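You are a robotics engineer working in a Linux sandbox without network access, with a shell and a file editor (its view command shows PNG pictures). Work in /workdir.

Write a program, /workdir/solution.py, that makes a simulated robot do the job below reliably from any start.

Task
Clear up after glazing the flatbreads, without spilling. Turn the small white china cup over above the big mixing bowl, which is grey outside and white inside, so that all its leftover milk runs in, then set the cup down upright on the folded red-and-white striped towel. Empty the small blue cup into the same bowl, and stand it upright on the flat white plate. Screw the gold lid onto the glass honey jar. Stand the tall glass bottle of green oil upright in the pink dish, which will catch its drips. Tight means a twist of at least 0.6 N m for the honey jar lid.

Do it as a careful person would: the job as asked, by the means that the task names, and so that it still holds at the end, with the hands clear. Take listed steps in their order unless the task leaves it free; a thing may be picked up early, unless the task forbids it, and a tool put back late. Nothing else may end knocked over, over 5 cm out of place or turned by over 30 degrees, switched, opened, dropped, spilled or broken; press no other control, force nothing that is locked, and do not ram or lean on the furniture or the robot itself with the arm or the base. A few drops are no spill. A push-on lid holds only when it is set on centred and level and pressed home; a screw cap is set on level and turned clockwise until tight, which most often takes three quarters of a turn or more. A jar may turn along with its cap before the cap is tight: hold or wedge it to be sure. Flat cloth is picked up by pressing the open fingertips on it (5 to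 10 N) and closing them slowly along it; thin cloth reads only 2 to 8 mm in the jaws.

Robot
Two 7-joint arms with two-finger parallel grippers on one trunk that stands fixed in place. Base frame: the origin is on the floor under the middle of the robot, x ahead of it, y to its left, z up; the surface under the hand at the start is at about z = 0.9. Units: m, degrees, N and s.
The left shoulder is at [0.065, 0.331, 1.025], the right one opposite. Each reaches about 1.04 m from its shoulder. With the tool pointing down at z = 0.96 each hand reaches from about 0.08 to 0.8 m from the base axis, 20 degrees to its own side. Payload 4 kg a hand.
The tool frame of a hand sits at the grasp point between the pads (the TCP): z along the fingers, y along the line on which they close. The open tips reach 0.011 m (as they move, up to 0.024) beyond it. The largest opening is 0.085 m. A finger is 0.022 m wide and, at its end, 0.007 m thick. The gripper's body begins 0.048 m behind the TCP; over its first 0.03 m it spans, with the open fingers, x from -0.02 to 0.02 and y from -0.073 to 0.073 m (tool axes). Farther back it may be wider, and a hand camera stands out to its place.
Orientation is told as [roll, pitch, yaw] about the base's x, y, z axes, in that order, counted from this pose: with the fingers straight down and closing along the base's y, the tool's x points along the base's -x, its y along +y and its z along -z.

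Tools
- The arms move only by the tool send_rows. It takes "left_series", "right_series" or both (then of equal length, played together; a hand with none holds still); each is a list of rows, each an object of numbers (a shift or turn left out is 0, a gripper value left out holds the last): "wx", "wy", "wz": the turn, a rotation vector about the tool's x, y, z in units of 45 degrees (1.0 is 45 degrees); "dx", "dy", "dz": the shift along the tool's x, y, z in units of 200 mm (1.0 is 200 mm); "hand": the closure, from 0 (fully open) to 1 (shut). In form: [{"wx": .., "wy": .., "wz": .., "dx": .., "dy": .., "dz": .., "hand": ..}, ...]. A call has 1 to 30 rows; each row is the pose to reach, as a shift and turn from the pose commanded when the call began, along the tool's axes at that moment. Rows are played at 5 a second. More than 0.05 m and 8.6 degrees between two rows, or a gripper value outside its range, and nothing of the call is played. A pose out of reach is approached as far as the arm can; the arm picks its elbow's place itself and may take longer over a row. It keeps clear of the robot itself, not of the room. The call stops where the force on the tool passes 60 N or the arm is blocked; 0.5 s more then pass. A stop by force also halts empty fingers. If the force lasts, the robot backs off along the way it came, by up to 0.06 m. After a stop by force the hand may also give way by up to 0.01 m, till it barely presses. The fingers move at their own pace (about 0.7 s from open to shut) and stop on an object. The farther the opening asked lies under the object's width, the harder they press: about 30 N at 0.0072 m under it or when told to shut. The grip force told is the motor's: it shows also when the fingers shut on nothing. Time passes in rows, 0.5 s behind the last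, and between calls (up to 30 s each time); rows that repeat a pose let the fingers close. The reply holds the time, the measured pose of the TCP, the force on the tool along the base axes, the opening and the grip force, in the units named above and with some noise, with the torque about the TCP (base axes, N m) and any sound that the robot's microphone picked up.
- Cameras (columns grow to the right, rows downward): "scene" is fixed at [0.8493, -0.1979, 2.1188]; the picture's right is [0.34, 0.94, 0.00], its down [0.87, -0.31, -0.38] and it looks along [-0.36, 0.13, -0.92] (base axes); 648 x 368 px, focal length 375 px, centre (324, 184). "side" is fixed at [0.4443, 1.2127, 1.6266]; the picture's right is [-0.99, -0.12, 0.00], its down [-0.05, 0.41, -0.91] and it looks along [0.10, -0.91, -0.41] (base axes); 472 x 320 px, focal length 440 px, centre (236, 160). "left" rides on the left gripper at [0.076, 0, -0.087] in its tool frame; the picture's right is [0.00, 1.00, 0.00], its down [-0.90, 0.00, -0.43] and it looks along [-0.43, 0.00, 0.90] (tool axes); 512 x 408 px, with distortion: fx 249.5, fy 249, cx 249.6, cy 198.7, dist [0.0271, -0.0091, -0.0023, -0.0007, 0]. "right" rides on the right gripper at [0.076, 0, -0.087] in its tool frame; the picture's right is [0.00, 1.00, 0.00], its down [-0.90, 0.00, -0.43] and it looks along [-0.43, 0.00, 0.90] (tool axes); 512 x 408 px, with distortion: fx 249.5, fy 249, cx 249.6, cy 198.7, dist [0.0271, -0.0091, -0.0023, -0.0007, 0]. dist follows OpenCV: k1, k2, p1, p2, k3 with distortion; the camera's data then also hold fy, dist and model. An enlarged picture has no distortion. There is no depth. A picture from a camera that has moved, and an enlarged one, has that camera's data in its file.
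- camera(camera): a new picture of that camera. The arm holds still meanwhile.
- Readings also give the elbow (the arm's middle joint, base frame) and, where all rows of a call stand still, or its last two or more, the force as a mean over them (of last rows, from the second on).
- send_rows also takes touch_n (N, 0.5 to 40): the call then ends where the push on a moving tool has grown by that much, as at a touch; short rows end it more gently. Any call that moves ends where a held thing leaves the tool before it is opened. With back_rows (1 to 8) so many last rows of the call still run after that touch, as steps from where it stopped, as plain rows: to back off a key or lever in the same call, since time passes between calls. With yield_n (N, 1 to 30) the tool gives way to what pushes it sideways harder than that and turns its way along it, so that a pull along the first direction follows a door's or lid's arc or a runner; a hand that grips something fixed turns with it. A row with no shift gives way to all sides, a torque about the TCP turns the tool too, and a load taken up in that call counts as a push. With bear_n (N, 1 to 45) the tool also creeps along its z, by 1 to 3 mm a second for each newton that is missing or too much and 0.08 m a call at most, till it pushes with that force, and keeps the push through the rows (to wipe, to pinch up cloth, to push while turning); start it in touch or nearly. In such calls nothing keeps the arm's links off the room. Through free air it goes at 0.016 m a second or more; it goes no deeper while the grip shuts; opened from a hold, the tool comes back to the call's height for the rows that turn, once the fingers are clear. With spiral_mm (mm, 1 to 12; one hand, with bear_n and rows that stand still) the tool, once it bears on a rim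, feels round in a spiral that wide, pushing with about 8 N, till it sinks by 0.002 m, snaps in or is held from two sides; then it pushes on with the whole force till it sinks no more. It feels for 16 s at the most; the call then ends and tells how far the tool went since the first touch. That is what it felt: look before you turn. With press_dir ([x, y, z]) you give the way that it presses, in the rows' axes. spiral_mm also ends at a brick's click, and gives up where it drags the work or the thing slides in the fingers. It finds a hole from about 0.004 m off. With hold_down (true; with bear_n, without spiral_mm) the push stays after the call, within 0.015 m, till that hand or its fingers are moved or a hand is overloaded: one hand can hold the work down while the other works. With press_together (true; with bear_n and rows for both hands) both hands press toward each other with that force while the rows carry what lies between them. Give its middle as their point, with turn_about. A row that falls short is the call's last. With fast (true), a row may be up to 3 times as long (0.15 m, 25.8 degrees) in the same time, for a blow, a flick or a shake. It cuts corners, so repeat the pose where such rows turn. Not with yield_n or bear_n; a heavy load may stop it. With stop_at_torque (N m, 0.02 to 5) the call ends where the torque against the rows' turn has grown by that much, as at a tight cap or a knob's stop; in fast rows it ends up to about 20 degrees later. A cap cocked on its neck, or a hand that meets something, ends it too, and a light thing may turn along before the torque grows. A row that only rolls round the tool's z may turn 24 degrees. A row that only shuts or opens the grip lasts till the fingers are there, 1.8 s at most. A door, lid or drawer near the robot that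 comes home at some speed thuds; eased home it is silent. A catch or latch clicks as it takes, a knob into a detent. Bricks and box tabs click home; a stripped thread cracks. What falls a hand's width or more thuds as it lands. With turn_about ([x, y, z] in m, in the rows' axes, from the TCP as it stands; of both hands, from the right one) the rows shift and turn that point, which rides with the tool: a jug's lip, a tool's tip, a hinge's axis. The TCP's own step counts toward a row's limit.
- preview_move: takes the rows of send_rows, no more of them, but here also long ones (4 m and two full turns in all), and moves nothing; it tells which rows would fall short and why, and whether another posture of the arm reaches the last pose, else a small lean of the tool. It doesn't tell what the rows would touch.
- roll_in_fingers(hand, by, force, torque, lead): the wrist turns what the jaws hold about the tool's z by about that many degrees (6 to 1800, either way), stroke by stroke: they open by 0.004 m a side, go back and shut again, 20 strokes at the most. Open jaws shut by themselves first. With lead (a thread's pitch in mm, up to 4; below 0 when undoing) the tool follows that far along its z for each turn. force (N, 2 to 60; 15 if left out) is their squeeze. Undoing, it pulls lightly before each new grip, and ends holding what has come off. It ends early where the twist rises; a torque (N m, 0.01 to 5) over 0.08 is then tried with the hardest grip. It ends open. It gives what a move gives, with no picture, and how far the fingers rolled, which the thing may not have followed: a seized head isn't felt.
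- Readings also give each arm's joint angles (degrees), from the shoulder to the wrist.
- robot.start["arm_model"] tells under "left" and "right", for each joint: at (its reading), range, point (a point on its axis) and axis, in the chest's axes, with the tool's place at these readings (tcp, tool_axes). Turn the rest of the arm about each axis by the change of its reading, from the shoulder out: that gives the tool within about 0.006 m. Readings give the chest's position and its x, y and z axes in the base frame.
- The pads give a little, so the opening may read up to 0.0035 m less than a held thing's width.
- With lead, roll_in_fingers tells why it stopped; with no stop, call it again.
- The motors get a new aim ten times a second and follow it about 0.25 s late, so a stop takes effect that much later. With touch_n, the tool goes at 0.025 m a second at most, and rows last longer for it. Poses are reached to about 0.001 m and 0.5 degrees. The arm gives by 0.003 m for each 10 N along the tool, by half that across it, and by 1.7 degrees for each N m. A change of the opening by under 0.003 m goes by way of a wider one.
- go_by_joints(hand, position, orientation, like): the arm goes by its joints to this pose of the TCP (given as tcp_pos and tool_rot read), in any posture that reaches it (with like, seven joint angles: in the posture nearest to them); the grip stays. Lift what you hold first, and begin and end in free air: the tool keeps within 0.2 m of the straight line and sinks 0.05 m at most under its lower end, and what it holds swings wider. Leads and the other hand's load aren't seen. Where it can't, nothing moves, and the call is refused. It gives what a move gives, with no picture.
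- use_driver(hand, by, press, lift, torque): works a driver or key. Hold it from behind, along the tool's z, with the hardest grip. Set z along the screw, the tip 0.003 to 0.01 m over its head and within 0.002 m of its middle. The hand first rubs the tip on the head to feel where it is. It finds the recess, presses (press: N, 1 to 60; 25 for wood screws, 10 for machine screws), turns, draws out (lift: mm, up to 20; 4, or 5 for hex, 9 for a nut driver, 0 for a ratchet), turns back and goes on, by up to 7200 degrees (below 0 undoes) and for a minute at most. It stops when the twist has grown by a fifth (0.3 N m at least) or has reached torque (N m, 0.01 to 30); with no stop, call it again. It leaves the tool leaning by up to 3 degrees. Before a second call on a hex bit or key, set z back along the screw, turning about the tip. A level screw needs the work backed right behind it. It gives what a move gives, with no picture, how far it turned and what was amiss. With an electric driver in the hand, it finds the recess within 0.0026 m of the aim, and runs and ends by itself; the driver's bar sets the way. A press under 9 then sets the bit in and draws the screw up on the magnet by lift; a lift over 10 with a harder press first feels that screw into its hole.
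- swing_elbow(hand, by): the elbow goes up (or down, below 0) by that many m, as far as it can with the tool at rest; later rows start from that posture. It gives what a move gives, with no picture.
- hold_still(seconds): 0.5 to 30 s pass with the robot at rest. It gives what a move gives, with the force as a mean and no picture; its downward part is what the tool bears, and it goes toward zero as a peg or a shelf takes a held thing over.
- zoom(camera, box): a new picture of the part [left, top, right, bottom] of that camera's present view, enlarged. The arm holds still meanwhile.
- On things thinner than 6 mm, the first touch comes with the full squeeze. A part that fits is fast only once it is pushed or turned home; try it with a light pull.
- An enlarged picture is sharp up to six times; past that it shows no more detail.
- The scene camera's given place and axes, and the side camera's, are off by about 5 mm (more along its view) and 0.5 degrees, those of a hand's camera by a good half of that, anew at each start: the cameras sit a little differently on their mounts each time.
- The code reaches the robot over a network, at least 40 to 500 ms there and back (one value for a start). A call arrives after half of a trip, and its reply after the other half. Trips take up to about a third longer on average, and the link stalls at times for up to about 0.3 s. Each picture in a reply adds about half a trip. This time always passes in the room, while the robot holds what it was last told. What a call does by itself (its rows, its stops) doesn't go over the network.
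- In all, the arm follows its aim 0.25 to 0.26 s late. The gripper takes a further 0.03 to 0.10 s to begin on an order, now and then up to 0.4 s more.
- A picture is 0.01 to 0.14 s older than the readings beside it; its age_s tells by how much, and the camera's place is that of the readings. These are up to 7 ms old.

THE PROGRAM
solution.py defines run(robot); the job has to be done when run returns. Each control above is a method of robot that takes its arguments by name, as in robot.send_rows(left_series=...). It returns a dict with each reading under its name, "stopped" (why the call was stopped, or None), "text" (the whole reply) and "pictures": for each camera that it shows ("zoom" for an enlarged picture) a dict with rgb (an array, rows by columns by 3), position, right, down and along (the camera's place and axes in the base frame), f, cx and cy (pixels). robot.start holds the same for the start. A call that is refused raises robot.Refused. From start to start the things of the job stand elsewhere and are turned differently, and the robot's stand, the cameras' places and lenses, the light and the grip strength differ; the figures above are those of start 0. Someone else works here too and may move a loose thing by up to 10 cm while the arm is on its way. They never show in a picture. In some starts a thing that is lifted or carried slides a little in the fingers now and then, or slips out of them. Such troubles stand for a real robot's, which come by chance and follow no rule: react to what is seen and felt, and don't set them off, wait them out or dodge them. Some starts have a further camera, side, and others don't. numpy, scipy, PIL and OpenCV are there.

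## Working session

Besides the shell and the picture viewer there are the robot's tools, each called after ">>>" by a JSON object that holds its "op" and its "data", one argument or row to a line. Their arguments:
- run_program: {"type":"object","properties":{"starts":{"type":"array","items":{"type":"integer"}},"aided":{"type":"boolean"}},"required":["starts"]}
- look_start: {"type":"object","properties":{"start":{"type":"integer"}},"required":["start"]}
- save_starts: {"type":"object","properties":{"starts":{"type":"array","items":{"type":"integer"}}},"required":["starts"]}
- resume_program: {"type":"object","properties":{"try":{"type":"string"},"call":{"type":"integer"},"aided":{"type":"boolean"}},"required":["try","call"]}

Start 0 reads:
time: 0.0
left_tcp_pos: [0.3741, 0.3355, 1.129]
left_tool_rot: [0.0, 0.0, 0.0]
left_contact_force: [0.2, 0.5, -0.3]
left_ft_torque: [-0.02, 0.0, -0.01]
left_gripper_width: 0.0852
left_grip_force: 0.0
left_joint angles: [78.8, -6.6, 73.3, 92.9, 6.4, 89.0, 174.2]
left_elbow: [0.0608, 0.3765, 1.4425]
right_tcp_pos: [0.295, -0.2331, 1.2756]
right_tool_rot: [0.0, 0.0, 0.0]
right_contact_force: [0.3, -0.4, 0.8]
right_ft_torque: [0.02, 0.0, 0.03]
right_gripper_width: 0.0849
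right_grip_force: 0.1
right_joint angles: [93.7, -10.5, 54.2, 68.4, 9.6, 117.5, 144.4]
right_elbow: [0.0728, -0.4001, 1.4373]
chest position: [0.0, -0.0, 1.0247]
chest axes: [[1.0, -0.0004, 0.0], [0.0004, 1.0, 0.0], [0.0, 0.0, 1.0]]
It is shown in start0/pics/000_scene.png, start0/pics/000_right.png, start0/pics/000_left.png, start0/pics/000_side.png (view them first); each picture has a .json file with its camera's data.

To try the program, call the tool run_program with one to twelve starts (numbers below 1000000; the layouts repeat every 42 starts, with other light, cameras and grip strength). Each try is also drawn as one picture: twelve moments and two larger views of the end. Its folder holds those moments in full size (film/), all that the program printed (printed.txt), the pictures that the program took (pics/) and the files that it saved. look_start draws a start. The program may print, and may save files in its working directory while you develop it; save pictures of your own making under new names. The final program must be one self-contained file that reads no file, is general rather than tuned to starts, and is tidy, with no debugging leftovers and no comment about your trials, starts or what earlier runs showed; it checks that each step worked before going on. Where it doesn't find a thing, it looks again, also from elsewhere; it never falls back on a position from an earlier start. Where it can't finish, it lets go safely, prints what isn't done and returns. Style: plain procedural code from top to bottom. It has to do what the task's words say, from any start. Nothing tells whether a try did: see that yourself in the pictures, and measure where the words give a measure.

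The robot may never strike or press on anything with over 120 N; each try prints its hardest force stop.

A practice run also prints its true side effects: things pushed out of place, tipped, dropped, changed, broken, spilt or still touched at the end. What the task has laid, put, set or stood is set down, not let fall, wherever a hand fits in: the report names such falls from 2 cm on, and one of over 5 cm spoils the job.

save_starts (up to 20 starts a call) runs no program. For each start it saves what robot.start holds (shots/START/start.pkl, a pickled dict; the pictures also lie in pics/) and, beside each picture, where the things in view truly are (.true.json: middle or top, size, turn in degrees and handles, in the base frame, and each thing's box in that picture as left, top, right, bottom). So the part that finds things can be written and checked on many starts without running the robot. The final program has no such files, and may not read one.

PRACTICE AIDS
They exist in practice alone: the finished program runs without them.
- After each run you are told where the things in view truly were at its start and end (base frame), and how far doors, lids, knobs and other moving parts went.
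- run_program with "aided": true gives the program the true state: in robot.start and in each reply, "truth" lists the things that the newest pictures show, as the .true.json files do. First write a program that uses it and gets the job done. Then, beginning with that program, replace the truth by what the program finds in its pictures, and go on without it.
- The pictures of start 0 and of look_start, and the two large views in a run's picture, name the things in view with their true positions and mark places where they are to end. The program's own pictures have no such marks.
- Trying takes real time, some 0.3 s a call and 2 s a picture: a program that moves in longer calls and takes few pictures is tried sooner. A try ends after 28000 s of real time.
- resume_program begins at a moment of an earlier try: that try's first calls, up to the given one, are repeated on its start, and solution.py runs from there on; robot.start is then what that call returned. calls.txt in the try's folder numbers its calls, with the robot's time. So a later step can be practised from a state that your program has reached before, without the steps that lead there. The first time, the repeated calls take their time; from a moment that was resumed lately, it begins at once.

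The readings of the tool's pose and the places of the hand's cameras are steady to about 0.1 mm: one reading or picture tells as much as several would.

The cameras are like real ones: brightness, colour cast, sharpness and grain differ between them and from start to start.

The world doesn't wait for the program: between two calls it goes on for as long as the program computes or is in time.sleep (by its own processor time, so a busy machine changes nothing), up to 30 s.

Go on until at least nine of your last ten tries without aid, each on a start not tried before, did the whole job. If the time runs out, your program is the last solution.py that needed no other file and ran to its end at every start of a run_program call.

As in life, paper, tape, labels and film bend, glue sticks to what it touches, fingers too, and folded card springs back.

```bash
cd /workdir; ls -laR . | head -50; nproc; free -g; python3 -V; pip list 2>/dev/null
```

```text
.:
total 16
drwxr-xr-x  4 agent agent 4096 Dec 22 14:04 .
drwxr-xr-x 22 root  root  4096 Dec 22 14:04 ..
drwxr-xr-x  2 agent agent 4096 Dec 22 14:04 pics
drwxr-xr-x  3 agent agent 4096 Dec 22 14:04 start0

./pics:
total 8
drwxr-xr-x 2 agent agent 4096 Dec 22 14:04 .
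drwxr-xr-x 4 agent agent 4096 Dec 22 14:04 ..

./start0:
total 12
drwxr-xr-x 3 agent agent 4096 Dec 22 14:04 .
drwxr-xr-x 4 agent agent 4096 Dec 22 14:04 ..
drwxr-xr-x 2 agent agent 4096 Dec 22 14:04 pics

./start0/pics:
total 1080
drwxr-xr-x 2 agent agent   4096 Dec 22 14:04 .
drwxr-xr-x 3 agent agent   4096 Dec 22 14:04 ..
-rw-r--r-- 1 agent agent    276 Jan  1  1970 000_left.json
-rw-r--r-- 1 agent agent 238839 Jan  1  1970 000_left.png
-rw-r--r-- 1 agent agent    276 Jan  1  1970 000_right.json
-rw-r--r-- 1 agent agent 265044 Jan  1  1970 000_right.png
-rw-r--r-- 1 agent agent    196 Jan  1  1970 000_scene.json
-rw-r--r-- 1 agent agent 331598 Jan  1  1970 000_scene.png
-rw-r--r-- 1 agent agent    199 Jan  1  1970 000_side.json
-rw-r--r-- 1 agent agent 240264 Jan  1  1970 000_side.png
2
               total        used        free      shared  buff/cache   available
Mem:               3           0           3           0           0           3
Swap:              0           0           0
Python 3.13.15
```

View /workdir/start0/pics/000_scene.png

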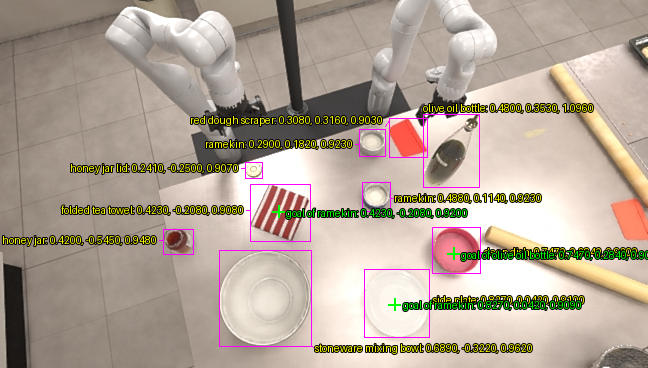

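View /workdir/start0/pics/000_right.png

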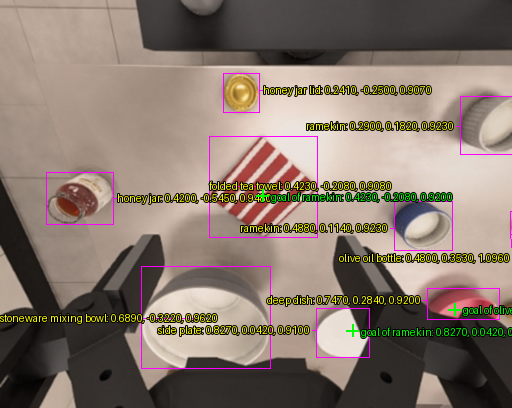

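View /workdir/start0/pics/000_left.png

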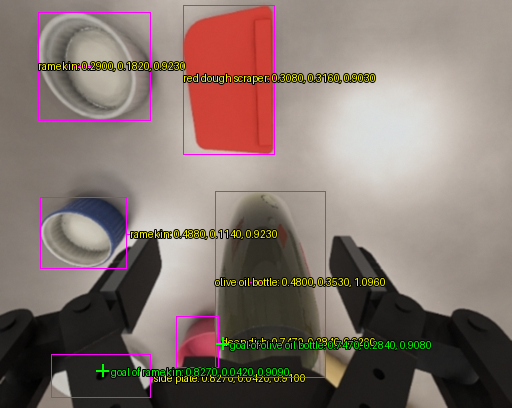

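View /workdir/start0/pics/000_side.png

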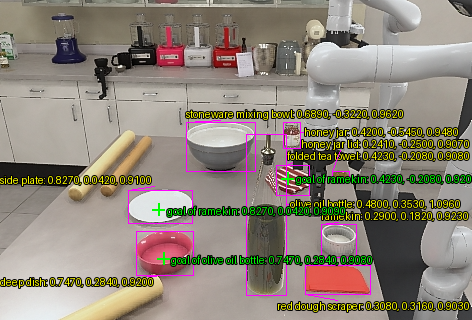

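>>> {"op": "save_starts", "data": {
  "starts": [0,1,2,3,4,5,6,7,8,9,10,11,12,13,14,15,16,17,18,19]
}}

```text
shots/0: start.pkl, pics/000_scene.true.json, pics/000_right.true.json, pics/000_left.true.json, pics/000_side.true.json
shots/1: start.pkl, pics/000_scene.true.json, pics/000_right.true.json, pics/000_left.true.json, pics/000_side.true.json
shots/2: start.pkl, pics/000_scene.true.json, pics/000_right.true.json, pics/000_left.true.json, pics/000_side.true.json
shots/3: start.pkl, pics/000_scene.true.json, pics/000_right.true.json, pics/000_left.true.json, pics/000_side.true.json
shots/4: start.pkl, pics/000_scene.true.json, pics/000_right.true.json, pics/000_left.true.json, pics/000_side.true.json
shots/5: start.pkl, pics/000_scene.true.json, pics/000_right.true.json, pics/000_left.true.json, pics/000_side.true.json
shots/6: start.pkl, pics/000_scene.true.json, pics/000_right.true.json, pics/000_left.true.json, pics/000_side.true.json
shots/7: start.pkl, pics/000_scene.true.json, pics/000_right.true.json, pics/000_left.true.json, pics/000_side.true.json
shots/8: start.pkl, pics/000_scene.true.json, pics/000_right.true.json, pics/000_left.true.json, pics/000_side.true.json
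shots/9: start.pkl, pics/000_scene.true.json, pics/000_right.true.json, pics/000_left.true.json, pics/000_side.true.json
shots/10: start.pkl, pics/000_scene.true.json, pics/000_right.true.json, pics/000_left.true.json, pics/000_side.true.json
shots/11: start.pkl, pics/000_scene.true.json, pics/000_right.true.json, pics/000_left.true.json, pics/000_side.true.json
shots/12: start.pkl, pics/000_scene.true.json, pics/000_right.true.json, pics/000_left.true.json, pics/000_side.true.json
shots/13: start.pkl, pics/000_scene.true.json, pics/000_right.true.json, pics/000_left.true.json, pics/000_side.true.json
shots/14: start.pkl, pics/000_scene.true.json, pics/000_right.true.json, pics/000_left.true.json, pics/000_side.true.json
shots/15: start.pkl, pics/000_scene.true.json, pics/000_right.true.json, pics/000_left.true.json, pics/000_side.true.json
shots/16: start.pkl, pics/000_scene.true.json, pics/000_right.true.json, pics/000_left.true.json, pics/000_side.true.json
shots/17: start.pkl, pics/000_scene.true.json, pics/000_right.true.json, pics/000_left.true.json, pics/000_side.true.json
shots/18: start.pkl, pics/000_scene.true.json, pics/000_right.true.json, pics/000_left.true.json, pics/000_side.true.json
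shots/19: start.pkl, pics/000_scene.true.json, pics/000_right.true.json, pics/000_left.true.json, pics/000_side.true.json
```

```bash
cd /workdir; cat start0/pics/*.json; python3 -c "
import numpy, scipy, PIL, cv2; print(numpy.__version__, scipy.__version__, PIL.__version__, cv2.__version__)"; python3 -c "import matplotlib; print(matplotlib.__version__)"; python3 -c "import sklearn"; python3 -c "import torch"; which gcc g++ cc
```

```text
{"position": [0.2975, 0.3368, 1.2157], "right": [-0.0013, 1.0, -0.0001], "down": [0.9033, 0.0012, 0.4292], "along": [0.4292, 0.0005, -0.9033], "f": 249.5, "cx": 249.6, "cy": 198.7, "fy": 249.0, "dist": [0.0271, -0.0091, -0.0023, -0.0007, 0], "model": "radial", "age_s": 0.051}{"position": [0.2183, -0.2327, 1.3625], "right": [-0.0009, 1.0, 0.0002], "down": [0.9034, 0.0007, 0.4287], "along": [0.4287, 0.0005, -0.9034], "f": 249.5, "cx": 249.6, "cy": 198.7, "fy": 249.0, "dist": [0.0271, -0.0091, -0.0023, -0.0007, 0], "model": "radial", "age_s": 0.032}{"position": [0.8493, -0.1979, 2.1188], "right": [0.338, 0.9411, 0.0], "down": [0.8688, -0.312, -0.3844], "along": [-0.3618, 0.1299, -0.9232], "f": 375.3, "cx": 324.0, "cy": 184.0, "age_s": 0.093}{"position": [0.4443, 1.2127, 1.6266], "right": [-0.9934, -0.1151, 0.0], "down": [-0.0472, 0.4078, -0.9119], "along": [0.1049, -0.9058, -0.4105], "f": 439.6, "cx": 236.0, "cy": 160.0, "age_s": 0.087}2.3.5 1.16.1 12.3.0 4.12.0Traceback (most recent call last):
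  File "<string>", line 1, in <module>
    import matplotlib; print(matplotlib.__version__)
    ^^^^^^^^^^^^^^^^^
ModuleNotFoundError: No module named 'matplotlib'
Traceback (most recent call last):
  File "<string>", line 1, in <module>
    import sklearn
ModuleNotFoundError: No module named 'sklearn'
Traceback (most recent call last):
  File "<string>", line 1, in <module>
    import torch
ModuleNotFoundError: No module named 'torch'
which: no gcc in (/usr/local/sbin:/usr/local/bin:/usr/sbin:/usr/bin:/sbin:/bin)
which: no g++ in (/usr/local/sbin:/usr/local/bin:/usr/sbin:/usr/bin:/sbin:/bin)
which: no cc in (/usr/local/sbin:/usr/local/bin:/usr/sbin:/usr/bin:/sbin:/bin)
```

>>> {"op": "save_starts", "data": {
  "starts": [20,21,22,23,24,25,26,27,28,29,30,31,32,33,34,35,36,37,38,39]
}}

```text
shots/20: start.pkl, pics/000_scene.true.json, pics/000_right.true.json, pics/000_left.true.json, pics/000_side.true.json
shots/21: start.pkl, pics/000_scene.true.json, pics/000_right.true.json, pics/000_left.true.json, pics/000_side.true.json
shots/22: start.pkl, pics/000_scene.true.json, pics/000_right.true.json, pics/000_left.true.json, pics/000_side.true.json
shots/23: start.pkl, pics/000_scene.true.json, pics/000_right.true.json, pics/000_left.true.json, pics/000_side.true.json
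shots/24: start.pkl, pics/000_scene.true.json, pics/000_right.true.json, pics/000_left.true.json, pics/000_side.true.json
shots/25: start.pkl, pics/000_scene.true.json, pics/000_right.true.json, pics/000_left.true.json, pics/000_side.true.json
shots/26: start.pkl, pics/000_scene.true.json, pics/000_right.true.json, pics/000_left.true.json, pics/000_side.true.json
shots/27: start.pkl, pics/000_scene.true.json, pics/000_right.true.json, pics/000_left.true.json, pics/000_side.true.json
shots/28: start.pkl, pics/000_scene.true.json, pics/000_right.true.json, pics/000_left.true.json, pics/000_side.true.json
shots/29: start.pkl, pics/000_scene.true.json, pics/000_right.true.json, pics/000_left.true.json, pics/000_side.true.json
shots/30: start.pkl, pics/000_scene.true.json, pics/000_right.true.json, pics/000_left.true.json, pics/000_side.true.json
shots/31: start.pkl, pics/000_scene.true.json, pics/000_right.true.json, pics/000_left.true.json, pics/000_side.true.json
shots/32: start.pkl, pics/000_scene.true.json, pics/000_right.true.json, pics/000_left.true.json, pics/000_side.true.json
shots/33: start.pkl, pics/000_scene.true.json, pics/000_right.true.json, pics/000_left.true.json, pics/000_side.true.json
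shots/34: start.pkl, pics/000_scene.true.json, pics/000_right.true.json, pics/000_left.true.json, pics/000_side.true.json
shots/35: start.pkl, pics/000_scene.true.json, pics/000_right.true.json, pics/000_left.true.json, pics/000_side.true.json
shots/36: start.pkl, pics/000_scene.true.json, pics/000_right.true.json, pics/000_left.true.json, pics/000_side.true.json
shots/37: start.pkl, pics/000_scene.true.json, pics/000_right.true.json, pics/000_left.true.json, pics/000_side.true.json
shots/38: start.pkl, pics/000_scene.true.json, pics/000_right.true.json, pics/000_left.true.json, pics/000_side.true.json
shots/39: start.pkl, pics/000_scene.true.json, pics/000_right.true.json, pics/000_left.true.json, pics/000_side.true.json
```

```bash
cd /workdir; ls shots/0 shots/0/pics; cat shots/0/pics/000_scene.true.json; echo; python3 -c "
import pickle
s=pickle.load(open('shots/0/start.pkl','rb'))
for k,v in s.items():
    if k=='pictures':
        for c,p in v.items(): print(c,{a:(b if a!='rgb' else b.shape) for a,b in p.items()})
    else: print(k,repr(v))
"
```

```text
shots/0:
pics
start.pkl

shots/0/pics:
000_left.json
000_left.png
000_left.true.json
000_right.json
000_right.png
000_right.true.json
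000_scene.json
000_scene.png
000_scene.true.json
000_side.json
000_side.png
000_side.true.json
{"time_s": 0.0, "things": [{"name": "ramekin", "centre": [0.29, 0.182, 0.923], "size": [0.09, 0.088, 0.046], "yaw": 41.0, "tilt": 0, "foot_top_z": [0.9, 0.946], "box": [359, 129, 385, 156]}, {"name": "stoneware mixing bowl", "centre": [0.689, -0.322, 0.962], "size": [0.26, 0.256, 0.125], "yaw": -94.0, "tilt": 0, "foot_top_z": [0.9, 1.025], "box": [219, 250, 311, 346]}, {"name": "folded tea towel", "centre": [0.423, -0.208, 0.908], "size": [0.158, 0.164, 0.017], "yaw": -131.0, "tilt": 0, "foot_top_z": [0.899, 0.917], "box": [250, 184, 310, 241]}, {"name": "ramekin", "centre": [0.488, 0.114, 0.923], "size": [0.09, 0.088, 0.046], "yaw": 132.0, "tilt": 0, "foot_top_z": [0.9, 0.946], "box": [362, 182, 390, 211]}, {"name": "side plate", "centre": [0.827, 0.042, 0.91], "size": [0.2, 0.197, 0.02], "yaw": -161.0, "tilt": 0, "foot_top_z": [0.9, 0.92], "box": [364, 269, 429, 337]}, {"name": "honey jar", "centre": [0.42, -0.545, 0.948], "size": [0.07, 0.07, 0.096], "yaw": -129.0, "tilt": 0, "foot_top_z": [0.9, 0.996], "box": [163, 229, 193, 254]}, {"name": "olive oil bottle", "centre": [0.48, 0.353, 1.096], "size": [0.092, 0.09, 0.392], "yaw": 34.0, "tilt": 0, "foot_top_z": [0.9, 1.292], "box": [423, 114, 479, 187]}, {"name": "deep dish", "centre": [0.747, 0.284, 0.92], "size": [0.148, 0.144, 0.041], "yaw": -88.0, "tilt": 0, "foot_top_z": [0.9, 0.941], "box": [432, 227, 480, 273]}, {"name": "red dough scraper", "centre": [0.308, 0.316, 0.903], "size": [0.154, 0.098, 0.006], "yaw": -177.0, "tilt": 0, "foot_top_z": [0.9, 0.906], "box": [389, 118, 427, 157]}, {"name": "honey jar lid", "centre": [0.241, -0.25, 0.907], "size": [0.06, 0.059, 0.014], "yaw": 180.0, "tilt": 0, "foot_top_z": [0.9, 0.914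], "box": [245, 162, 262, 178]}]}
stopped None
text 'time: 0.0\nleft_tcp_pos: [0.3741, 0.3355, 1.129]\nleft_tool_rot: [0.0, 0.0, 0.0]\nleft_contact_force: [0.2, 0.5, -0.3]\nleft_ft_torque: [-0.02, 0.0, -0.01]\nleft_gripper_width: 0.0852\nleft_grip_force: 0.0\nleft_joint angles: [78.8, -6.6, 73.3, 92.9, 6.4, 89.0, 174.2]\nleft_elbow: [0.0608, 0.3765, 1.4425]\nright_tcp_pos: [0.295, -0.2331, 1.2756]\nright_tool_rot: [0.0, 0.0, 0.0]\nright_contact_force: [0.3, -0.4, 0.8]\nright_ft_torque: [0.02, 0.0, 0.03]\nright_gripper_width: 0.0849\nright_grip_force: 0.1\nright_joint angles: [93.7, -10.5, 54.2, 68.4, 9.6, 117.5, 144.4]\nright_elbow: [0.0728, -0.4001, 1.4373]\nchest position: [0.0, -0.0, 1.0247]\nchest axes: [[1.0, -0.0004, 0.0], [0.0004, 1.0, 0.0], [0.0, 0.0, 1.0]]'
time 0.0
left_tcp_pos [0.3741, 0.3355, 1.129]
left_tool_rot [0.0, 0.0, 0.0]
left_contact_force [0.2, 0.5, -0.3]
left_ft_torque [-0.02, 0.0, -0.01]
left_gripper_width 0.0852
left_grip_force 0.0
left_joint angles [78.8, -6.6, 73.3, 92.9, 6.4, 89.0, 174.2]
left_elbow [0.0608, 0.3765, 1.4425]
right_tcp_pos [0.295, -0.2331, 1.2756]
right_tool_rot [0.0, 0.0, 0.0]
right_contact_force [0.3, -0.4, 0.8]
right_ft_torque [0.02, 0.0, 0.03]
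right_gripper_width 0.0849
right_grip_force 0.1
right_joint angles [93.7, -10.5, 54.2, 68.4, 9.6, 117.5, 144.4]
right_elbow [0.0728, -0.4001, 1.4373]
chest position [0.0, -0.0, 1.0247]
chest axes [[1.0, -0.0004, 0.0], [0.0004, 1.0, 0.0], [0.0, 0.0, 1.0]]
scene {'position': array([ 0.8493, -0.1979,  2.1188]), 'right': array([0.338 , 0.9411, 0.    ]), 'down': array([ 0.8688, -0.312 , -0.3844]), 'along': array([-0.3618,  0.1299, -0.9232]), 'f': 375.3, 'cx': 324.0, 'cy': 184.0, 'age_s': 0.093, 'rgb': (368, 648, 3)}
right {'position': array([ 0.2183, -0.2327,  1.3625]), 'right': array([-9.e-04,  1.e+00,  2.e-04]), 'down': array([9.034e-01, 7.000e-04, 4.287e-01]), 'along': array([ 4.287e-01,  5.000e-04, -9.034e-01]), 'f': 249.5, 'cx': 249.6, 'cy': 198.7, 'fy': 249.0, 'dist': array([ 0.0271, -0.0091, -0.0023, -0.0007,  0.    ]), 'model': 'radial', 'age_s': 0.032, 'rgb': (408, 512, 3)}
left {'position': array([0.2975, 0.3368, 1.2157]), 'right': array([-1.3e-03,  1.0e+00, -1.0e-04]), 'down': array([0.9033, 0.0012, 0.4292]), 'along': array([ 4.292e-01,  5.000e-04, -9.033e-01]), 'f': 249.5, 'cx': 249.6, 'cy': 198.7, 'fy': 249.0, 'dist': array([ 0.0271, -0.0091, -0.0023, -0.0007,  0.    ]), 'model': 'radial', 'age_s': 0.051, 'rgb': (408, 512, 3)}
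side {'position': array([0.4443, 1.2127, 1.6266]), 'right': array([-0.9934, -0.1151,  0.    ]), 'down': array([-0.0472,  0.4078, -0.9119]), 'along': array([ 0.1049, -0.9058, -0.4105]), 'f': 439.6, 'cx': 236.0, 'cy': 160.0, 'age_s': 0.087, 'rgb': (320, 472, 3)}
arm_model {'left': {'at': [78.84, -6.64, 73.3, 92.92, 6.35, 88.97, 174.22], 'range': [[-175.0, 175.0], [-126.0, 126.0], [-175.0, 175.0], [2.0, 145.0], [-175.0, 175.0], [-117.0, 117.0], [-175.0, 175.0]], 'point': [[0.06, 0.33, -0.1284], [0.0653, 0.331, 0.0], [0.0668, 0.3561, 0.209], [0.0615, 0.3737, 0.4186], [0.2682, 0.3465, 0.4157], [0.3736, 0.3357, 0.4139], [0.3736, 0.3355, 0.2464]], 'axis': [[0.0, 0.0, -1.0], [0.9811, 0.1936, 0.0], [-0.0224, 0.1134, 0.9933], [0.0978, 0.989, -0.1108], [0.9948, -0.1003, -0.0174], [0.1003, 0.995, -0.0001], [0.0005, -0.0002, -1.0]], 'slides': [False, False, False, False, False, False, False], 'tcp': [0.3737, 0.3355, 0.1044], 'tool_axes': [[-1.0, -0.0003, -0.0005], [-0.0003, 1.0, -0.0002], [0.0005, -0.0002, -1.0]]}, 'right': {'at': [93.75, -10.47, 54.15, 68.4, 9.56, 117.46, 144.37], 'range': [[-175.0, 175.0], [-126.0, 126.0], [-175.0, 175.0], [2.0, 145.0], [-175.0, 175.0], [-117.0, 117.0], [-175.0, 175.0]], 'point': [[0.06, -0.33, -0.1284], [0.0654, -0.3296, 0.0], [0.0742, -0.3674, 0.2069], [0.0727, -0.4007, 0.4147], [0.219, -0.2882, 0.5117], [0.2953, -0.2333, 0.5605], [0.2952, -0.2332, 0.3931]], 'axis': [[0.0, 0.0, 1.0], [-0.9979, -0.0654, 0.0], [-0.0119, 0.1814, -0.9833], [-0.6365, 0.7571, 0.1473], [-0.7214, -0.5168, -0.461], [-0.5823, 0.813, -0.0001], [0.0001, 0.0002, 1.0]], 'slides': [False, False, False, False, False, False, False], 'tcp': [0.2952, -0.2332, 0.251], 'tool_axes': [[-1.0, 0.0003, 0.0001], [0.0003, 1.0, -0.0002], [-0.0001, -0.0002, -1.0]]}}
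```

>>> {"op": "save_starts", "data": {
  "starts": [40,41,42,43,44,45,46,47,48,49,50,51,52,53,54,55,56,57,58,59]
}}

```text
shots/40: start.pkl, pics/000_scene.true.json, pics/000_right.true.json, pics/000_left.true.json, pics/000_side.true.json
shots/41: start.pkl, pics/000_scene.true.json, pics/000_right.true.json, pics/000_left.true.json, pics/000_side.true.json
shots/42: start.pkl, pics/000_scene.true.json, pics/000_right.true.json, pics/000_left.true.json, pics/000_side.true.json
shots/43: start.pkl, pics/000_scene.true.json, pics/000_right.true.json, pics/000_left.true.json, pics/000_side.true.json
shots/44: start.pkl, pics/000_scene.true.json, pics/000_right.true.json, pics/000_left.true.json, pics/000_side.true.json
shots/45: start.pkl, pics/000_scene.true.json, pics/000_right.true.json, pics/000_left.true.json, pics/000_side.true.json
shots/46: start.pkl, pics/000_scene.true.json, pics/000_right.true.json, pics/000_left.true.json, pics/000_side.true.json
shots/47: start.pkl, pics/000_scene.true.json, pics/000_right.true.json, pics/000_left.true.json, pics/000_side.true.json
shots/48: start.pkl, pics/000_scene.true.json, pics/000_right.true.json, pics/000_left.true.json, pics/000_side.true.json
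shots/49: start.pkl, pics/000_scene.true.json, pics/000_right.true.json, pics/000_left.true.json, pics/000_side.true.json
shots/50: start.pkl, pics/000_scene.true.json, pics/000_right.true.json, pics/000_left.true.json, pics/000_side.true.json
shots/51: start.pkl, pics/000_scene.true.json, pics/000_right.true.json, pics/000_left.true.json, pics/000_side.true.json
shots/52: start.pkl, pics/000_scene.true.json, pics/000_right.true.json, pics/000_left.true.json, pics/000_side.true.json
shots/53: start.pkl, pics/000_scene.true.json, pics/000_right.true.json, pics/000_left.true.json, pics/000_side.true.json
shots/54: start.pkl, pics/000_scene.true.json, pics/000_right.true.json, pics/000_left.true.json, pics/000_side.true.json
shots/55: start.pkl, pics/000_scene.true.json, pics/000_right.true.json, pics/000_left.true.json, pics/000_side.true.json
shots/56: start.pkl, pics/000_scene.true.json, pics/000_right.true.json, pics/000_left.true.json, pics/000_side.true.json
shots/57: start.pkl, pics/000_scene.true.json, pics/000_right.true.json, pics/000_left.true.json, pics/000_side.true.json
shots/58: start.pkl, pics/000_scene.true.json, pics/000_right.true.json, pics/000_left.true.json, pics/000_side.true.json
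shots/59: start.pkl, pics/000_scene.true.json, pics/000_right.true.json, pics/000_left.true.json, pics/000_side.true.json
```

```bash
cd /workdir; mkdir -p dev; cat > dev/table.py <<'E'
import json,pickle,glob,os
import numpy as np
for s in range(0,44):
    d=f'shots/{s}'
    if not os.path.exists(d): continue
    st=pickle.load(open(d+'/start.pkl','rb'))
    th={}
    for f in glob.glob(d+'/pics/*.true.json'):
        for t in json.load(open(f))['things']:
            th[(t['name'],tuple(t['centre']))]=t
    print(s, 'L',st['left_tcp_pos'],st['left_tool_rot'],'R',st['right_tcp_pos'],st['right_tool_rot'],'chest',st['chest position'], list(st['pictures']))
    print('   ','; '.join(f"{k[0]} {k[1][0]:.2f},{k[1][1]:.2f}" for k in sorted(th)))
E
python3 dev/table.py
```

```text
0 L [0.3741, 0.3355, 1.129] [0.0, 0.0, 0.0] R [0.295, -0.2331, 1.2756] [0.0, 0.0, 0.0] chest [0.0, -0.0, 1.0247] ['scene', 'right', 'left', 'side']
    deep dish 0.75,0.28; folded tea towel 0.42,-0.21; honey jar 0.42,-0.55; honey jar lid 0.24,-0.25; olive oil bottle 0.48,0.35; ramekin 0.29,0.18; ramekin 0.49,0.11; red dough scraper 0.31,0.32; side plate 0.83,0.04; stoneware mixing bowl 0.69,-0.32
1 L [0.3442, 0.1519, 1.2759] [0.0, 0.0, 0.0] R [0.3457, -0.1485, 1.2759] [0.0, 0.0, 0.0] chest [-0.0001, 0.0001, 1.0249] ['scene', 'right', 'left', 'side']
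    deep dish 0.86,0.32; folded tea towel 0.32,-0.05; honey jar 0.31,-0.29; honey jar lid 0.24,-0.20; olive oil bottle 0.68,0.37; ramekin 0.29,0.12; ramekin 0.60,0.16; red dough scraper 0.31,0.37; side plate 0.85,0.06; stoneware mixing bowl 0.71,-0.25
2 L [0.3433, 0.1538, 1.2758] [0.0, 0.0, 0.0] R [0.3386, -0.1641, 1.276] [0.0, 0.0, -0.1] chest [-0.0, 0.0001, 1.0245] ['scene', 'right', 'left', 'side']
    deep dish 0.81,0.31; folded tea towel 0.31,-0.07; honey jar 0.29,-0.46; honey jar lid 0.28,-0.22; olive oil bottle 0.66,0.36; ramekin 0.41,0.13; ramekin 0.50,0.31; red dough scraper 0.35,0.35; side plate 0.88,0.02; stoneware mixing bowl 0.57,-0.18
3 L [0.3356, 0.1695, 1.2762] [0.0, 0.0, -0.1] R [0.3353, -0.1712, 1.2761] [0.0, 0.0, 0.0] chest [0.0, 0.0001, 1.0249] ['scene', 'right', 'left', 'side']
    deep dish 0.80,0.32; folded tea towel 0.31,0.04; honey jar 0.28,-0.36; honey jar lid 0.23,-0.20; olive oil bottle 0.46,0.28; ramekin 0.26,0.22; ramekin 0.50,0.15; red dough scraper 0.30,0.37; side plate 0.86,0.06; stoneware mixing bowl 0.55,-0.26
4 L [0.3529, 0.1295, 1.275] [-0.1, -0.1, 0.0] R [0.3518, -0.1329, 1.2753] [0.1, -0.1, 0.0] chest [0.0001, 0.0001, 1.025] ['scene', 'right', 'left', 'side']
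    deep dish 0.88,0.27; folded tea towel 0.28,-0.04; honey jar 0.42,-0.31; honey jar lid 0.25,-0.20; olive oil bottle 0.62,0.21; ramekin 0.28,0.21; ramekin 0.53,0.35; red dough scraper 0.31,0.37; side plate 0.84,0.05; stoneware mixing bowl 0.54,-0.04
5 L [0.3284, 0.1832, 1.2761] [0.0, 0.0, -0.1] R [0.3521, -0.1317, 1.2752] [0.1, -0.1, 0.0] chest [0.0001, -0.0001, 1.0246] ['scene', 'right', 'left', 'side']
    deep dish 0.75,0.38; folded tea towel 0.34,0.02; honey jar 0.45,-0.38; honey jar lid 0.28,-0.14; olive oil bottle 0.54,0.38; ramekin 0.28,0.22; ramekin 0.53,0.22; side plate 0.82,0.17; stoneware mixing bowl 0.70,-0.12
6 L [0.2995, 0.2276, 1.2761] [0.0, 0.0, 0.0] R [0.3739, -0.3356, 1.1292] [0.0, 0.0, 0.0] chest [-0.0001, 0.0001, 1.0247] ['scene', 'right', 'left', 'side']
    deep dish 0.90,0.45; folded tea towel 0.38,0.10; honey jar 0.31,-0.26; honey jar lid 0.28,-0.09; olive oil bottle 0.64,0.46; ramekin 0.32,0.29; ramekin 0.57,0.23; side plate 0.76,0.23; stoneware mixing bowl 0.73,-0.04
7 L [0.3368, 0.1676, 1.2759] [0.0, 0.0, -0.1] R [0.3529, -0.1295, 1.275] [0.1, -0.2, 0.0] chest [0.0001, -0.0, 1.025] ['scene', 'right', 'left', 'side']
    deep dish 0.88,0.36; folded tea towel 0.29,0.06; honey jar 0.39,-0.32; honey jar lid 0.24,-0.15; olive oil bottle 0.63,0.39; ramekin 0.34,0.29; ramekin 0.52,0.24; side plate 0.76,0.15; stoneware mixing bowl 0.63,-0.17
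8 L [0.4994, 0.3351, 1.1297] [0.0, -0.1, 0.0] R [0.3127, -0.209, 1.2758] [0.0, 0.0, 0.0] chest [0.0001, 0.0001, 1.0245] ['scene', 'right', 'left', 'side']
    deep dish 0.98,0.20; folded tea towel 0.50,-0.08; honey jar 0.45,-0.47; honey jar lid 0.34,-0.30; olive oil bottle 0.77,0.25; ramekin 0.26,0.14; ramekin 0.50,0.13; red dough scraper 0.41,0.27; side plate 0.88,0.01; stoneware mixing bowl 0.73,-0.40
9 L [0.3236, 0.1918, 1.276] [0.0, 0.0, 0.0] R [0.354, -0.127, 1.2747] [0.1, -0.2, 0.0] chest [-0.0, 0.0002, 1.0249] ['scene', 'right', 'left', 'side']
    deep dish 0.89,0.35; folded tea towel 0.38,0.01; honey jar 0.42,-0.15; honey jar lid 0.32,-0.15; olive oil bottle 0.62,0.41; ramekin 0.44,0.22; ramekin 0.57,0.08; red dough scraper 0.38,0.42; side plate 0.78,0.12; stoneware mixing bowl 0.78,-0.26
10 L [0.3219, 0.1948, 1.2759] [0.0, 0.0, 0.0] R [0.3507, -0.136, 1.2755] [0.1, -0.1, -0.1] chest [-0.0001, -0.0, 1.0248] ['scene', 'right', 'left', 'side']
    deep dish 0.91,0.35; folded tea towel 0.43,0.03; honey jar 0.55,-0.33; honey jar lid 0.33,-0.18; olive oil bottle 0.59,0.50; ramekin 0.35,0.24; ramekin 0.65,0.23; red dough scraper 0.40,0.39; side plate 0.87,0.13; stoneware mixing bowl 0.77,-0.19
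11 L [0.3417, 0.1577, 1.2761] [0.0, 0.0, 0.0] R [0.3449, -0.1503, 1.276] [0.0, 0.0, 0.0] chest [0.0001, 0.0, 1.0247] ['scene', 'right', 'left', 'side']
    deep dish 1.02,0.33; folded tea towel 0.29,-0.01; honey jar 0.30,-0.34; honey jar lid 0.33,-0.20; olive oil bottle 0.60,0.34; ramekin 0.25,0.29; ramekin 0.69,0.16; red dough scraper 0.40,0.37; side plate 0.87,0.11; stoneware mixing bowl 0.77,-0.23
12 L [0.3336, 0.174, 1.2759] [0.0, 0.0, 0.0] R [0.3733, -0.3356, 1.1292] [0.1, 0.0, 0.0] chest [-0.0003, 0.0002, 1.0247] ['scene', 'right', 'left', 'side']
    deep dish 0.90,0.31; folded tea towel 0.28,0.06; honey jar 0.39,-0.13; honey jar lid 0.26,-0.15; olive oil bottle 0.47,0.39; ramekin 0.32,0.29; ramekin 0.52,0.21; side plate 0.87,0.06; stoneware mixing bowl 0.59,-0.17
13 L [0.3736, 0.3352, 1.1294] [0.0, 0.0, 0.0] R [0.3427, -0.1552, 1.2759] [0.0, 0.0, -0.1] chest [0.0, 0.0001, 1.0247] ['scene', 'right', 'left', 'side']
    deep dish 0.93,0.20; folded tea towel 0.28,-0.04; honey jar 0.31,-0.38; honey jar lid 0.24,-0.20; olive oil bottle 0.66,0.37; ramekin 0.32,0.20; ramekin 0.53,0.42; red dough scraper 0.31,0.37; side plate 0.85,-0.05; stoneware mixing bowl 0.57,-0.20
14 L [0.322, 0.1943, 1.276] [0.0, 0.0, 0.0] R [0.3737, -0.3354, 1.1293] [0.0, 0.0, 0.0] chest [-0.0002, -0.0001, 1.0247] ['scene', 'right', 'left', 'side']
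    deep dish 0.85,0.38; folded tea towel 0.44,-0.06; honey jar 0.25,-0.33; honey jar lid 0.28,-0.15; olive oil bottle 0.60,0.45; ramekin 0.24,0.22; ramekin 0.40,0.26; red dough scraper 0.35,0.41; side plate 0.61,0.26; stoneware mixing bowl 0.80,-0.13
15 L [0.3375, 0.1666, 1.2758] [0.0, 0.0, 0.0] R [0.337, -0.1672, 1.2761] [0.0, 0.0, -0.1] chest [0.0001, -0.0001, 1.0247] ['scene', 'right', 'left', 'side']
    deep dish 0.90,0.34; folded tea towel 0.38,-0.02; honey jar 0.31,-0.50; honey jar lid 0.28,-0.19; olive oil bottle 0.71,0.32; ramekin 0.36,0.24; ramekin 0.54,0.27; red dough scraper 0.35,0.38; side plate 0.82,0.12; stoneware mixing bowl 0.69,-0.23
16 L [0.3739, 0.3352, 1.1294] [0.0, -0.1, -0.1] R [0.315, -0.2057, 1.2762] [0.0, 0.0, 0.0] chest [0.0001, -0.0002, 1.0248] ['scene', 'right', 'left', 'side']
    deep dish 0.89,0.18; folded tea towel 0.29,0.02; honey jar 0.44,-0.50; honey jar lid 0.28,-0.34; olive oil bottle 0.62,0.32; ramekin 0.50,0.06; ramekin 0.65,0.06; red dough scraper 0.35,0.22; side plate 0.88,-0.13; stoneware mixing bowl 0.67,-0.43
17 L [0.3738, 0.3355, 1.1293] [0.0, 0.0, 0.0] R [0.2933, -0.3542, 1.2758] [0.0, 0.0, -0.1] chest [-0.0, -0.0, 1.0247] ['scene', 'right', 'left', 'side']
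    deep dish 1.01,0.08; folded tea towel 0.36,-0.28; honey jar 0.42,-0.68; honey jar lid 0.28,-0.43; olive oil bottle 0.60,0.14; ramekin 0.27,0.00; ramekin 0.55,-0.13; red dough scraper 0.35,0.13; side plate 0.76,-0.19; stoneware mixing bowl 0.68,-0.49
18 L [0.3742, 0.3351, 1.1295] [0.0, -0.1, -0.1] R [0.3477, -0.1435, 1.2759] [0.0, 0.0, 0.0] chest [0.0001, 0.0001, 1.0248] ['scene', 'right', 'left', 'side']
    deep dish 0.82,0.30; folded tea towel 0.36,-0.07; honey jar 0.54,-0.45; honey jar lid 0.28,-0.22; olive oil bottle 0.66,0.30; ramekin 0.25,0.10; ramekin 0.51,0.24; red dough scraper 0.35,0.35; side plate 0.82,0.09; stoneware mixing bowl 0.76,-0.22
19 L [0.3526, 0.1308, 1.2753] [-0.1, -0.1, 0.0] R [0.3114, -0.211, 1.2761] [0.0, 0.0, 0.0] chest [-0.0, 0.0001, 1.0248] ['scene', 'right', 'left', 'side']
    deep dish 0.96,0.24; folded tea towel 0.33,-0.10; honey jar 0.47,-0.39; honey jar lid 0.28,-0.30; olive oil bottle 0.66,0.26; ramekin 0.28,0.13; ramekin 0.63,0.10; red dough scraper 0.35,0.27; side plate 0.82,0.01; stoneware mixing bowl 0.71,-0.34
20 L [0.3736, 0.3353, 1.1293] [0.0, 0.0, 0.0] R [0.3215, -0.1953, 1.2761] [0.0, 0.0, 0.0] chest [0.0001, 0.0001, 1.0249] ['scene', 'right', 'left', 'side']
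    deep dish 0.87,0.25; folded tea towel 0.28,-0.05; honey jar 0.41,-0.31; honey jar lid 0.25,-0.25; olive oil bottle 0.52,0.35; ramekin 0.30,0.19; ramekin 0.61,0.14; red dough scraper 0.31,0.32; side plate 0.81,0.00; stoneware mixing bowl 0.65,-0.36
21 L [0.3736, 0.3352, 1.1294] [0.0, 0.0, 0.0] R [0.3469, -0.1452, 1.2761] [0.0, 0.0, 0.0] chest [-0.0001, 0.0002, 1.0249] ['scene', 'right', 'left', 'side']
    deep dish 0.79,0.25; folded tea towel 0.32,-0.09; honey jar 0.32,-0.42; honey jar lid 0.23,-0.25; olive oil bottle 0.62,0.36; ramekin 0.31,0.14; ramekin 0.46,0.24; red dough scraper 0.30,0.32; side plate 0.86,-0.02; stoneware mixing bowl 0.60,-0.24
22 L [0.3356, 0.1699, 1.2761] [0.0, 0.0, -0.1] R [0.3466, -0.1462, 1.2759] [0.0, 0.0, -0.1] chest [0.0001, -0.0001, 1.0248] ['scene', 'right', 'left', 'side']
    deep dish 0.89,0.31; folded tea towel 0.38,0.02; honey jar 0.49,-0.48; honey jar lid 0.32,-0.20; olive oil bottle 0.56,0.45; ramekin 0.28,0.19; ramekin 0.65,0.21; red dough scraper 0.39,0.37; side plate 0.86,0.11; stoneware mixing bowl 0.71,-0.19
23 L [0.499, 0.335, 1.1297] [0.0, -0.1, 0.0] R [0.3075, -0.217, 1.276] [0.0, -0.1, -0.1] chest [0.0, 0.0001, 1.0246] ['scene', 'right', 'left', 'side']
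    deep dish 0.94,0.29; folded tea towel 0.34,-0.07; honey jar 0.42,-0.53; honey jar lid 0.32,-0.25; olive oil bottle 0.62,0.32; ramekin 0.36,0.16; ramekin 0.53,0.07; red dough scraper 0.38,0.32; side plate 0.85,0.06; stoneware mixing bowl 0.75,-0.23
24 L [0.3741, 0.3352, 1.1292] [0.0, 0.0, 0.0] R [0.3202, -0.1978, 1.276] [0.0, 0.0, 0.0] chest [0.0, -0.0, 1.0248] ['scene', 'right', 'left', 'side']
    deep dish 0.82,0.27; folded tea towel 0.36,-0.06; honey jar 0.43,-0.46; honey jar lid 0.28,-0.25; olive oil bottle 0.56,0.36; ramekin 0.44,0.17; ramekin 0.60,0.17; red dough scraper 0.35,0.32; side plate 0.89,0.04; stoneware mixing bowl 0.69,-0.28
25 L [0.374, 0.3352, 1.1293] [0.0, -0.1, -0.1] R [0.3344, -0.1722, 1.2759] [0.0, 0.0, 0.0] chest [0.0001, 0.0001, 1.0248] ['scene', 'right', 'left', 'side']
    deep dish 0.88,0.25; folded tea towel 0.33,-0.06; honey jar 0.46,-0.44; honey jar lid 0.33,-0.24; olive oil bottle 0.55,0.32; ramekin 0.34,0.19; ramekin 0.62,0.14; red dough scraper 0.40,0.32; side plate 0.92,-0.07; stoneware mixing bowl 0.76,-0.34
26 L [0.3741, 0.3352, 1.1294] [0.0, 0.0, 0.0] R [0.3416, -0.1578, 1.2761] [0.0, 0.0, 0.0] chest [-0.0001, 0.0, 1.0247] ['scene', 'right', 'left', 'side']
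    deep dish 0.94,0.32; folded tea towel 0.40,-0.03; honey jar 0.42,-0.48; honey jar lid 0.33,-0.20; olive oil bottle 0.66,0.42; ramekin 0.24,0.24; ramekin 0.63,0.18; red dough scraper 0.39,0.37; side plate 0.87,0.11; stoneware mixing bowl 0.76,-0.18
27 L [0.3736, 0.3352, 1.1292] [0.0, 0.0, 0.0] R [0.3103, -0.4461, 1.2759] [0.0, 0.0, 0.0] chest [0.0001, -0.0, 1.0249] ['scene', 'right', 'left', 'side']
    deep dish 1.01,-0.04; folded tea towel 0.39,-0.34; honey jar 0.41,-0.78; honey jar lid 0.28,-0.56; olive oil bottle 0.54,0.03; ramekin 0.41,-0.15; ramekin 0.57,-0.26; red dough scraper 0.35,0.01; side plate 0.74,-0.20; stoneware mixing bowl 0.73,-0.54
28 L [0.3243, 0.1903, 1.2759] [0.0, 0.0, 0.0] R [0.3737, -0.3353, 1.1293] [0.0, 0.0, 0.0] chest [0.0001, 0.0, 1.0247] ['scene', 'right', 'left', 'side']
    deep dish 0.81,0.38; folded tea towel 0.32,0.04; honey jar 0.45,-0.37; honey jar lid 0.24,-0.15; olive oil bottle 0.56,0.41; ramekin 0.30,0.26; ramekin 0.52,0.28; red dough scraper 0.31,0.42; side plate 0.87,0.03; stoneware mixing bowl 0.60,-0.15
29 L [0.3493, 0.1394, 1.2756] [0.0, -0.1, 0.0] R [0.3527, -0.1305, 1.275] [0.1, -0.1, 0.0] chest [0.0001, 0.0001, 1.0247] ['scene', 'right', 'left', 'side']
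    deep dish 0.95,0.31; folded tea towel 0.35,-0.08; honey jar 0.37,-0.28; honey jar lid 0.28,-0.23; olive oil bottle 0.55,0.28; ramekin 0.33,0.17; ramekin 0.55,0.13; red dough scraper 0.35,0.33; side plate 0.82,0.07; stoneware mixing bowl 0.66,-0.24
30 L [0.3462, 0.1474, 1.276] [0.0, 0.0, -0.1] R [0.3438, -0.1526, 1.276] [0.0, 0.0, 0.0] chest [-0.0001, -0.0, 1.0248] ['scene', 'right', 'left', 'side']
    deep dish 0.94,0.32; folded tea towel 0.31,0.01; honey jar 0.57,-0.43; honey jar lid 0.32,-0.20; olive oil bottle 0.69,0.23; ramekin 0.41,0.24; ramekin 0.53,0.41; red dough scraper 0.39,0.37; side plate 0.86,0.11; stoneware mixing bowl 0.79,-0.19
31 L [0.3368, 0.1676, 1.2759] [0.0, 0.0, 0.0] R [0.3736, -0.3356, 1.1294] [0.0, 0.0, 0.0] chest [-0.0, 0.0, 1.0248] ['scene', 'right', 'left', 'side']
    deep dish 0.89,0.36; folded tea towel 0.30,0.02; honey jar 0.60,-0.29; honey jar lid 0.28,-0.14; olive oil bottle 0.59,0.43; ramekin 0.33,0.22; ramekin 0.58,0.24; side plate 0.84,0.08; stoneware mixing bowl 0.57,-0.03
32 L [0.3339, 0.1734, 1.2759] [0.0, 0.0, 0.0] R [0.3735, -0.3353, 1.1292] [0.0, 0.0, 0.0] chest [0.0002, -0.0, 1.0248] ['scene', 'right', 'left', 'side']
    deep dish 0.87,0.29; folded tea towel 0.35,-0.04; honey jar 0.57,-0.35; honey jar lid 0.33,-0.23; olive oil bottle 0.58,0.45; ramekin 0.46,0.17; ramekin 0.65,0.15; red dough scraper 0.40,0.33; side plate 0.92,0.05; stoneware mixing bowl 0.66,-0.13
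33 L [0.3476, 0.1439, 1.2762] [0.0, 0.0, 0.0] R [0.3385, -0.1641, 1.2758] [0.0, 0.0, 0.0] chest [0.0001, 0.0001, 1.0247] ['scene', 'right', 'left', 'side']
    deep dish 0.94,0.31; folded tea towel 0.30,-0.01; honey jar 0.36,-0.49; honey jar lid 0.24,-0.20; olive oil bottle 0.63,0.43; ramekin 0.32,0.22; ramekin 0.51,0.23; red dough scraper 0.30,0.37; side plate 0.88,0.09; stoneware mixing bowl 0.63,-0.31
34 L [0.3516, 0.1333, 1.2755] [-0.1, -0.1, -0.1] R [0.3252, -0.1893, 1.276] [0.0, 0.0, 0.0] chest [-0.0002, 0.0, 1.0248] ['scene', 'right', 'left', 'side']
    deep dish 0.64,0.27; folded tea towel 0.31,-0.01; honey jar 0.51,-0.41; honey jar lid 0.24,-0.20; olive oil bottle 0.48,0.43; ramekin 0.33,0.22; ramekin 0.54,0.10; red dough scraper 0.31,0.37; side plate 0.86,0.02; stoneware mixing bowl 0.58,-0.21
35 L [0.374, 0.3351, 1.1292] [0.0, -0.1, -0.1] R [0.3176, -0.2015, 1.276] [0.0, 0.0, 0.0] chest [0.0001, 0.0001, 1.0248] ['scene', 'right', 'left', 'side']
    deep dish 0.98,0.23; folded tea towel 0.43,-0.14; honey jar 0.41,-0.43; honey jar lid 0.35,-0.30; olive oil bottle 0.59,0.18; ramekin 0.38,0.15; ramekin 0.64,0.02; red dough scraper 0.41,0.27; side plate 0.89,0.01; stoneware mixing bowl 0.82,-0.27
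36 L [0.3286, 0.1829, 1.2759] [0.0, 0.0, -0.1] R [0.3516, -0.1339, 1.2755] [0.1, -0.1, 0.0] chest [0.0001, -0.0001, 1.0248] ['scene', 'right', 'left', 'side']
    deep dish 0.93,0.33; folded tea towel 0.29,0.06; honey jar 0.44,-0.29; honey jar lid 0.24,-0.20; olive oil bottle 0.47,0.40; ramekin 0.26,0.23; ramekin 0.57,0.19; red dough scraper 0.31,0.37; side plate 0.78,0.11; stoneware mixing bowl 0.74,-0.16
37 L [0.3741, 0.335, 1.1295] [0.0, -0.1, -0.1] R [0.3173, -0.2023, 1.276] [0.0, 0.0, 0.0] chest [-0.0001, -0.0001, 1.0249] ['scene', 'right', 'left', 'side']
    deep dish 0.80,0.30; folded tea towel 0.29,-0.06; honey jar 0.30,-0.50; honey jar lid 0.28,-0.24; olive oil bottle 0.52,0.32; ramekin 0.32,0.16; ramekin 0.52,0.06; red dough scraper 0.35,0.32; side plate 0.82,0.07; stoneware mixing bowl 0.63,-0.24
38 L [0.3548, 0.1249, 1.2747] [-0.1, -0.2, 0.0] R [0.3237, -0.1924, 1.2759] [0.0, 0.0, 0.0] chest [0.0002, 0.0001, 1.0249] ['scene', 'right', 'left', 'side']
    deep dish 0.86,0.34; folded tea towel 0.31,-0.04; honey jar 0.47,-0.46; honey jar lid 0.34,-0.20; olive oil bottle 0.61,0.34; ramekin 0.29,0.20; ramekin 0.67,0.15; side plate 0.88,0.11; stoneware mixing bowl 0.70,-0.24
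39 L [0.3737, 0.3349, 1.1288] [0.0, 0.1, 0.0] R [0.3173, -0.2024, 1.2761] [0.0, 0.0, 0.0] chest [-0.0001, 0.0002, 1.0248] ['scene', 'right', 'left', 'side']
    deep dish 1.02,0.33; folded tea towel 0.35,-0.02; honey jar 0.33,-0.40; honey jar lid 0.31,-0.20; olive oil bottle 0.64,0.45; ramekin 0.30,0.17; ramekin 0.64,0.10; red dough scraper 0.38,0.37; side plate 0.85,0.11; stoneware mixing bowl 0.64,-0.33
40 L [0.3737, 0.3348, 1.129] [0.0, 0.1, 0.0] R [0.3143, -0.2064, 1.276] [0.0, 0.0, 0.0] chest [-0.0001, -0.0, 1.0247] ['scene', 'right', 'left', 'side']
    deep dish 0.99,0.23; folded tea towel 0.37,-0.09; honey jar 0.43,-0.55; honey jar lid 0.34,-0.30; olive oil bottle 0.76,0.22; ramekin 0.38,0.11; ramekin 0.70,0.04; red dough scraper 0.41,0.27; side plate 0.88,0.01; stoneware mixing bowl 0.69,-0.31
41 L [0.374, 0.3353, 1.1292] [0.0, -0.1, -0.1] R [0.327, -0.1862, 1.2758] [0.0, 0.0, 0.0] chest [0.0, 0.0, 1.0249] ['scene', 'right', 'left', 'side']
    deep dish 0.89,0.27; folded tea towel 0.33,-0.09; honey jar 0.33,-0.41; honey jar lid 0.35,-0.25; olive oil bottle 0.68,0.32; ramekin 0.57,0.17; ramekin 0.70,0.19; red dough scraper 0.42,0.32; side plate 0.89,0.06; stoneware mixing bowl 0.69,-0.26
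42 L [0.3736, 0.3354, 1.1291] [0.0, 0.0, 0.0] R [0.3131, -0.2089, 1.2758] [0.0, 0.0, 0.0] chest [0.0001, 0.0, 1.0249] ['scene', 'right', 'left', 'side']
    deep dish 0.75,0.28; folded tea towel 0.42,-0.21; honey jar 0.42,-0.55; honey jar lid 0.24,-0.25; olive oil bottle 0.48,0.35; ramekin 0.29,0.18; ramekin 0.49,0.11; red dough scraper 0.31,0.32; side plate 0.83,0.04; stoneware mixing bowl 0.69,-0.32
43 L [0.3738, 0.3348, 1.1291] [0.0, 0.1, 0.0] R [0.3301, -0.1803, 1.276] [0.0, 0.0, 0.0] chest [-0.0, -0.0, 1.0248] ['scene', 'right', 'left', 'side']
    deep dish 0.86,0.32; folded tea towel 0.32,-0.05; honey jar 0.31,-0.29; honey jar lid 0.24,-0.20; olive oil bottle 0.68,0.37; ramekin 0.29,0.12; ramekin 0.60,0.16; red dough scraper 0.31,0.37; side plate 0.85,0.06; stoneware mixing bowl 0.71,-0.25
```

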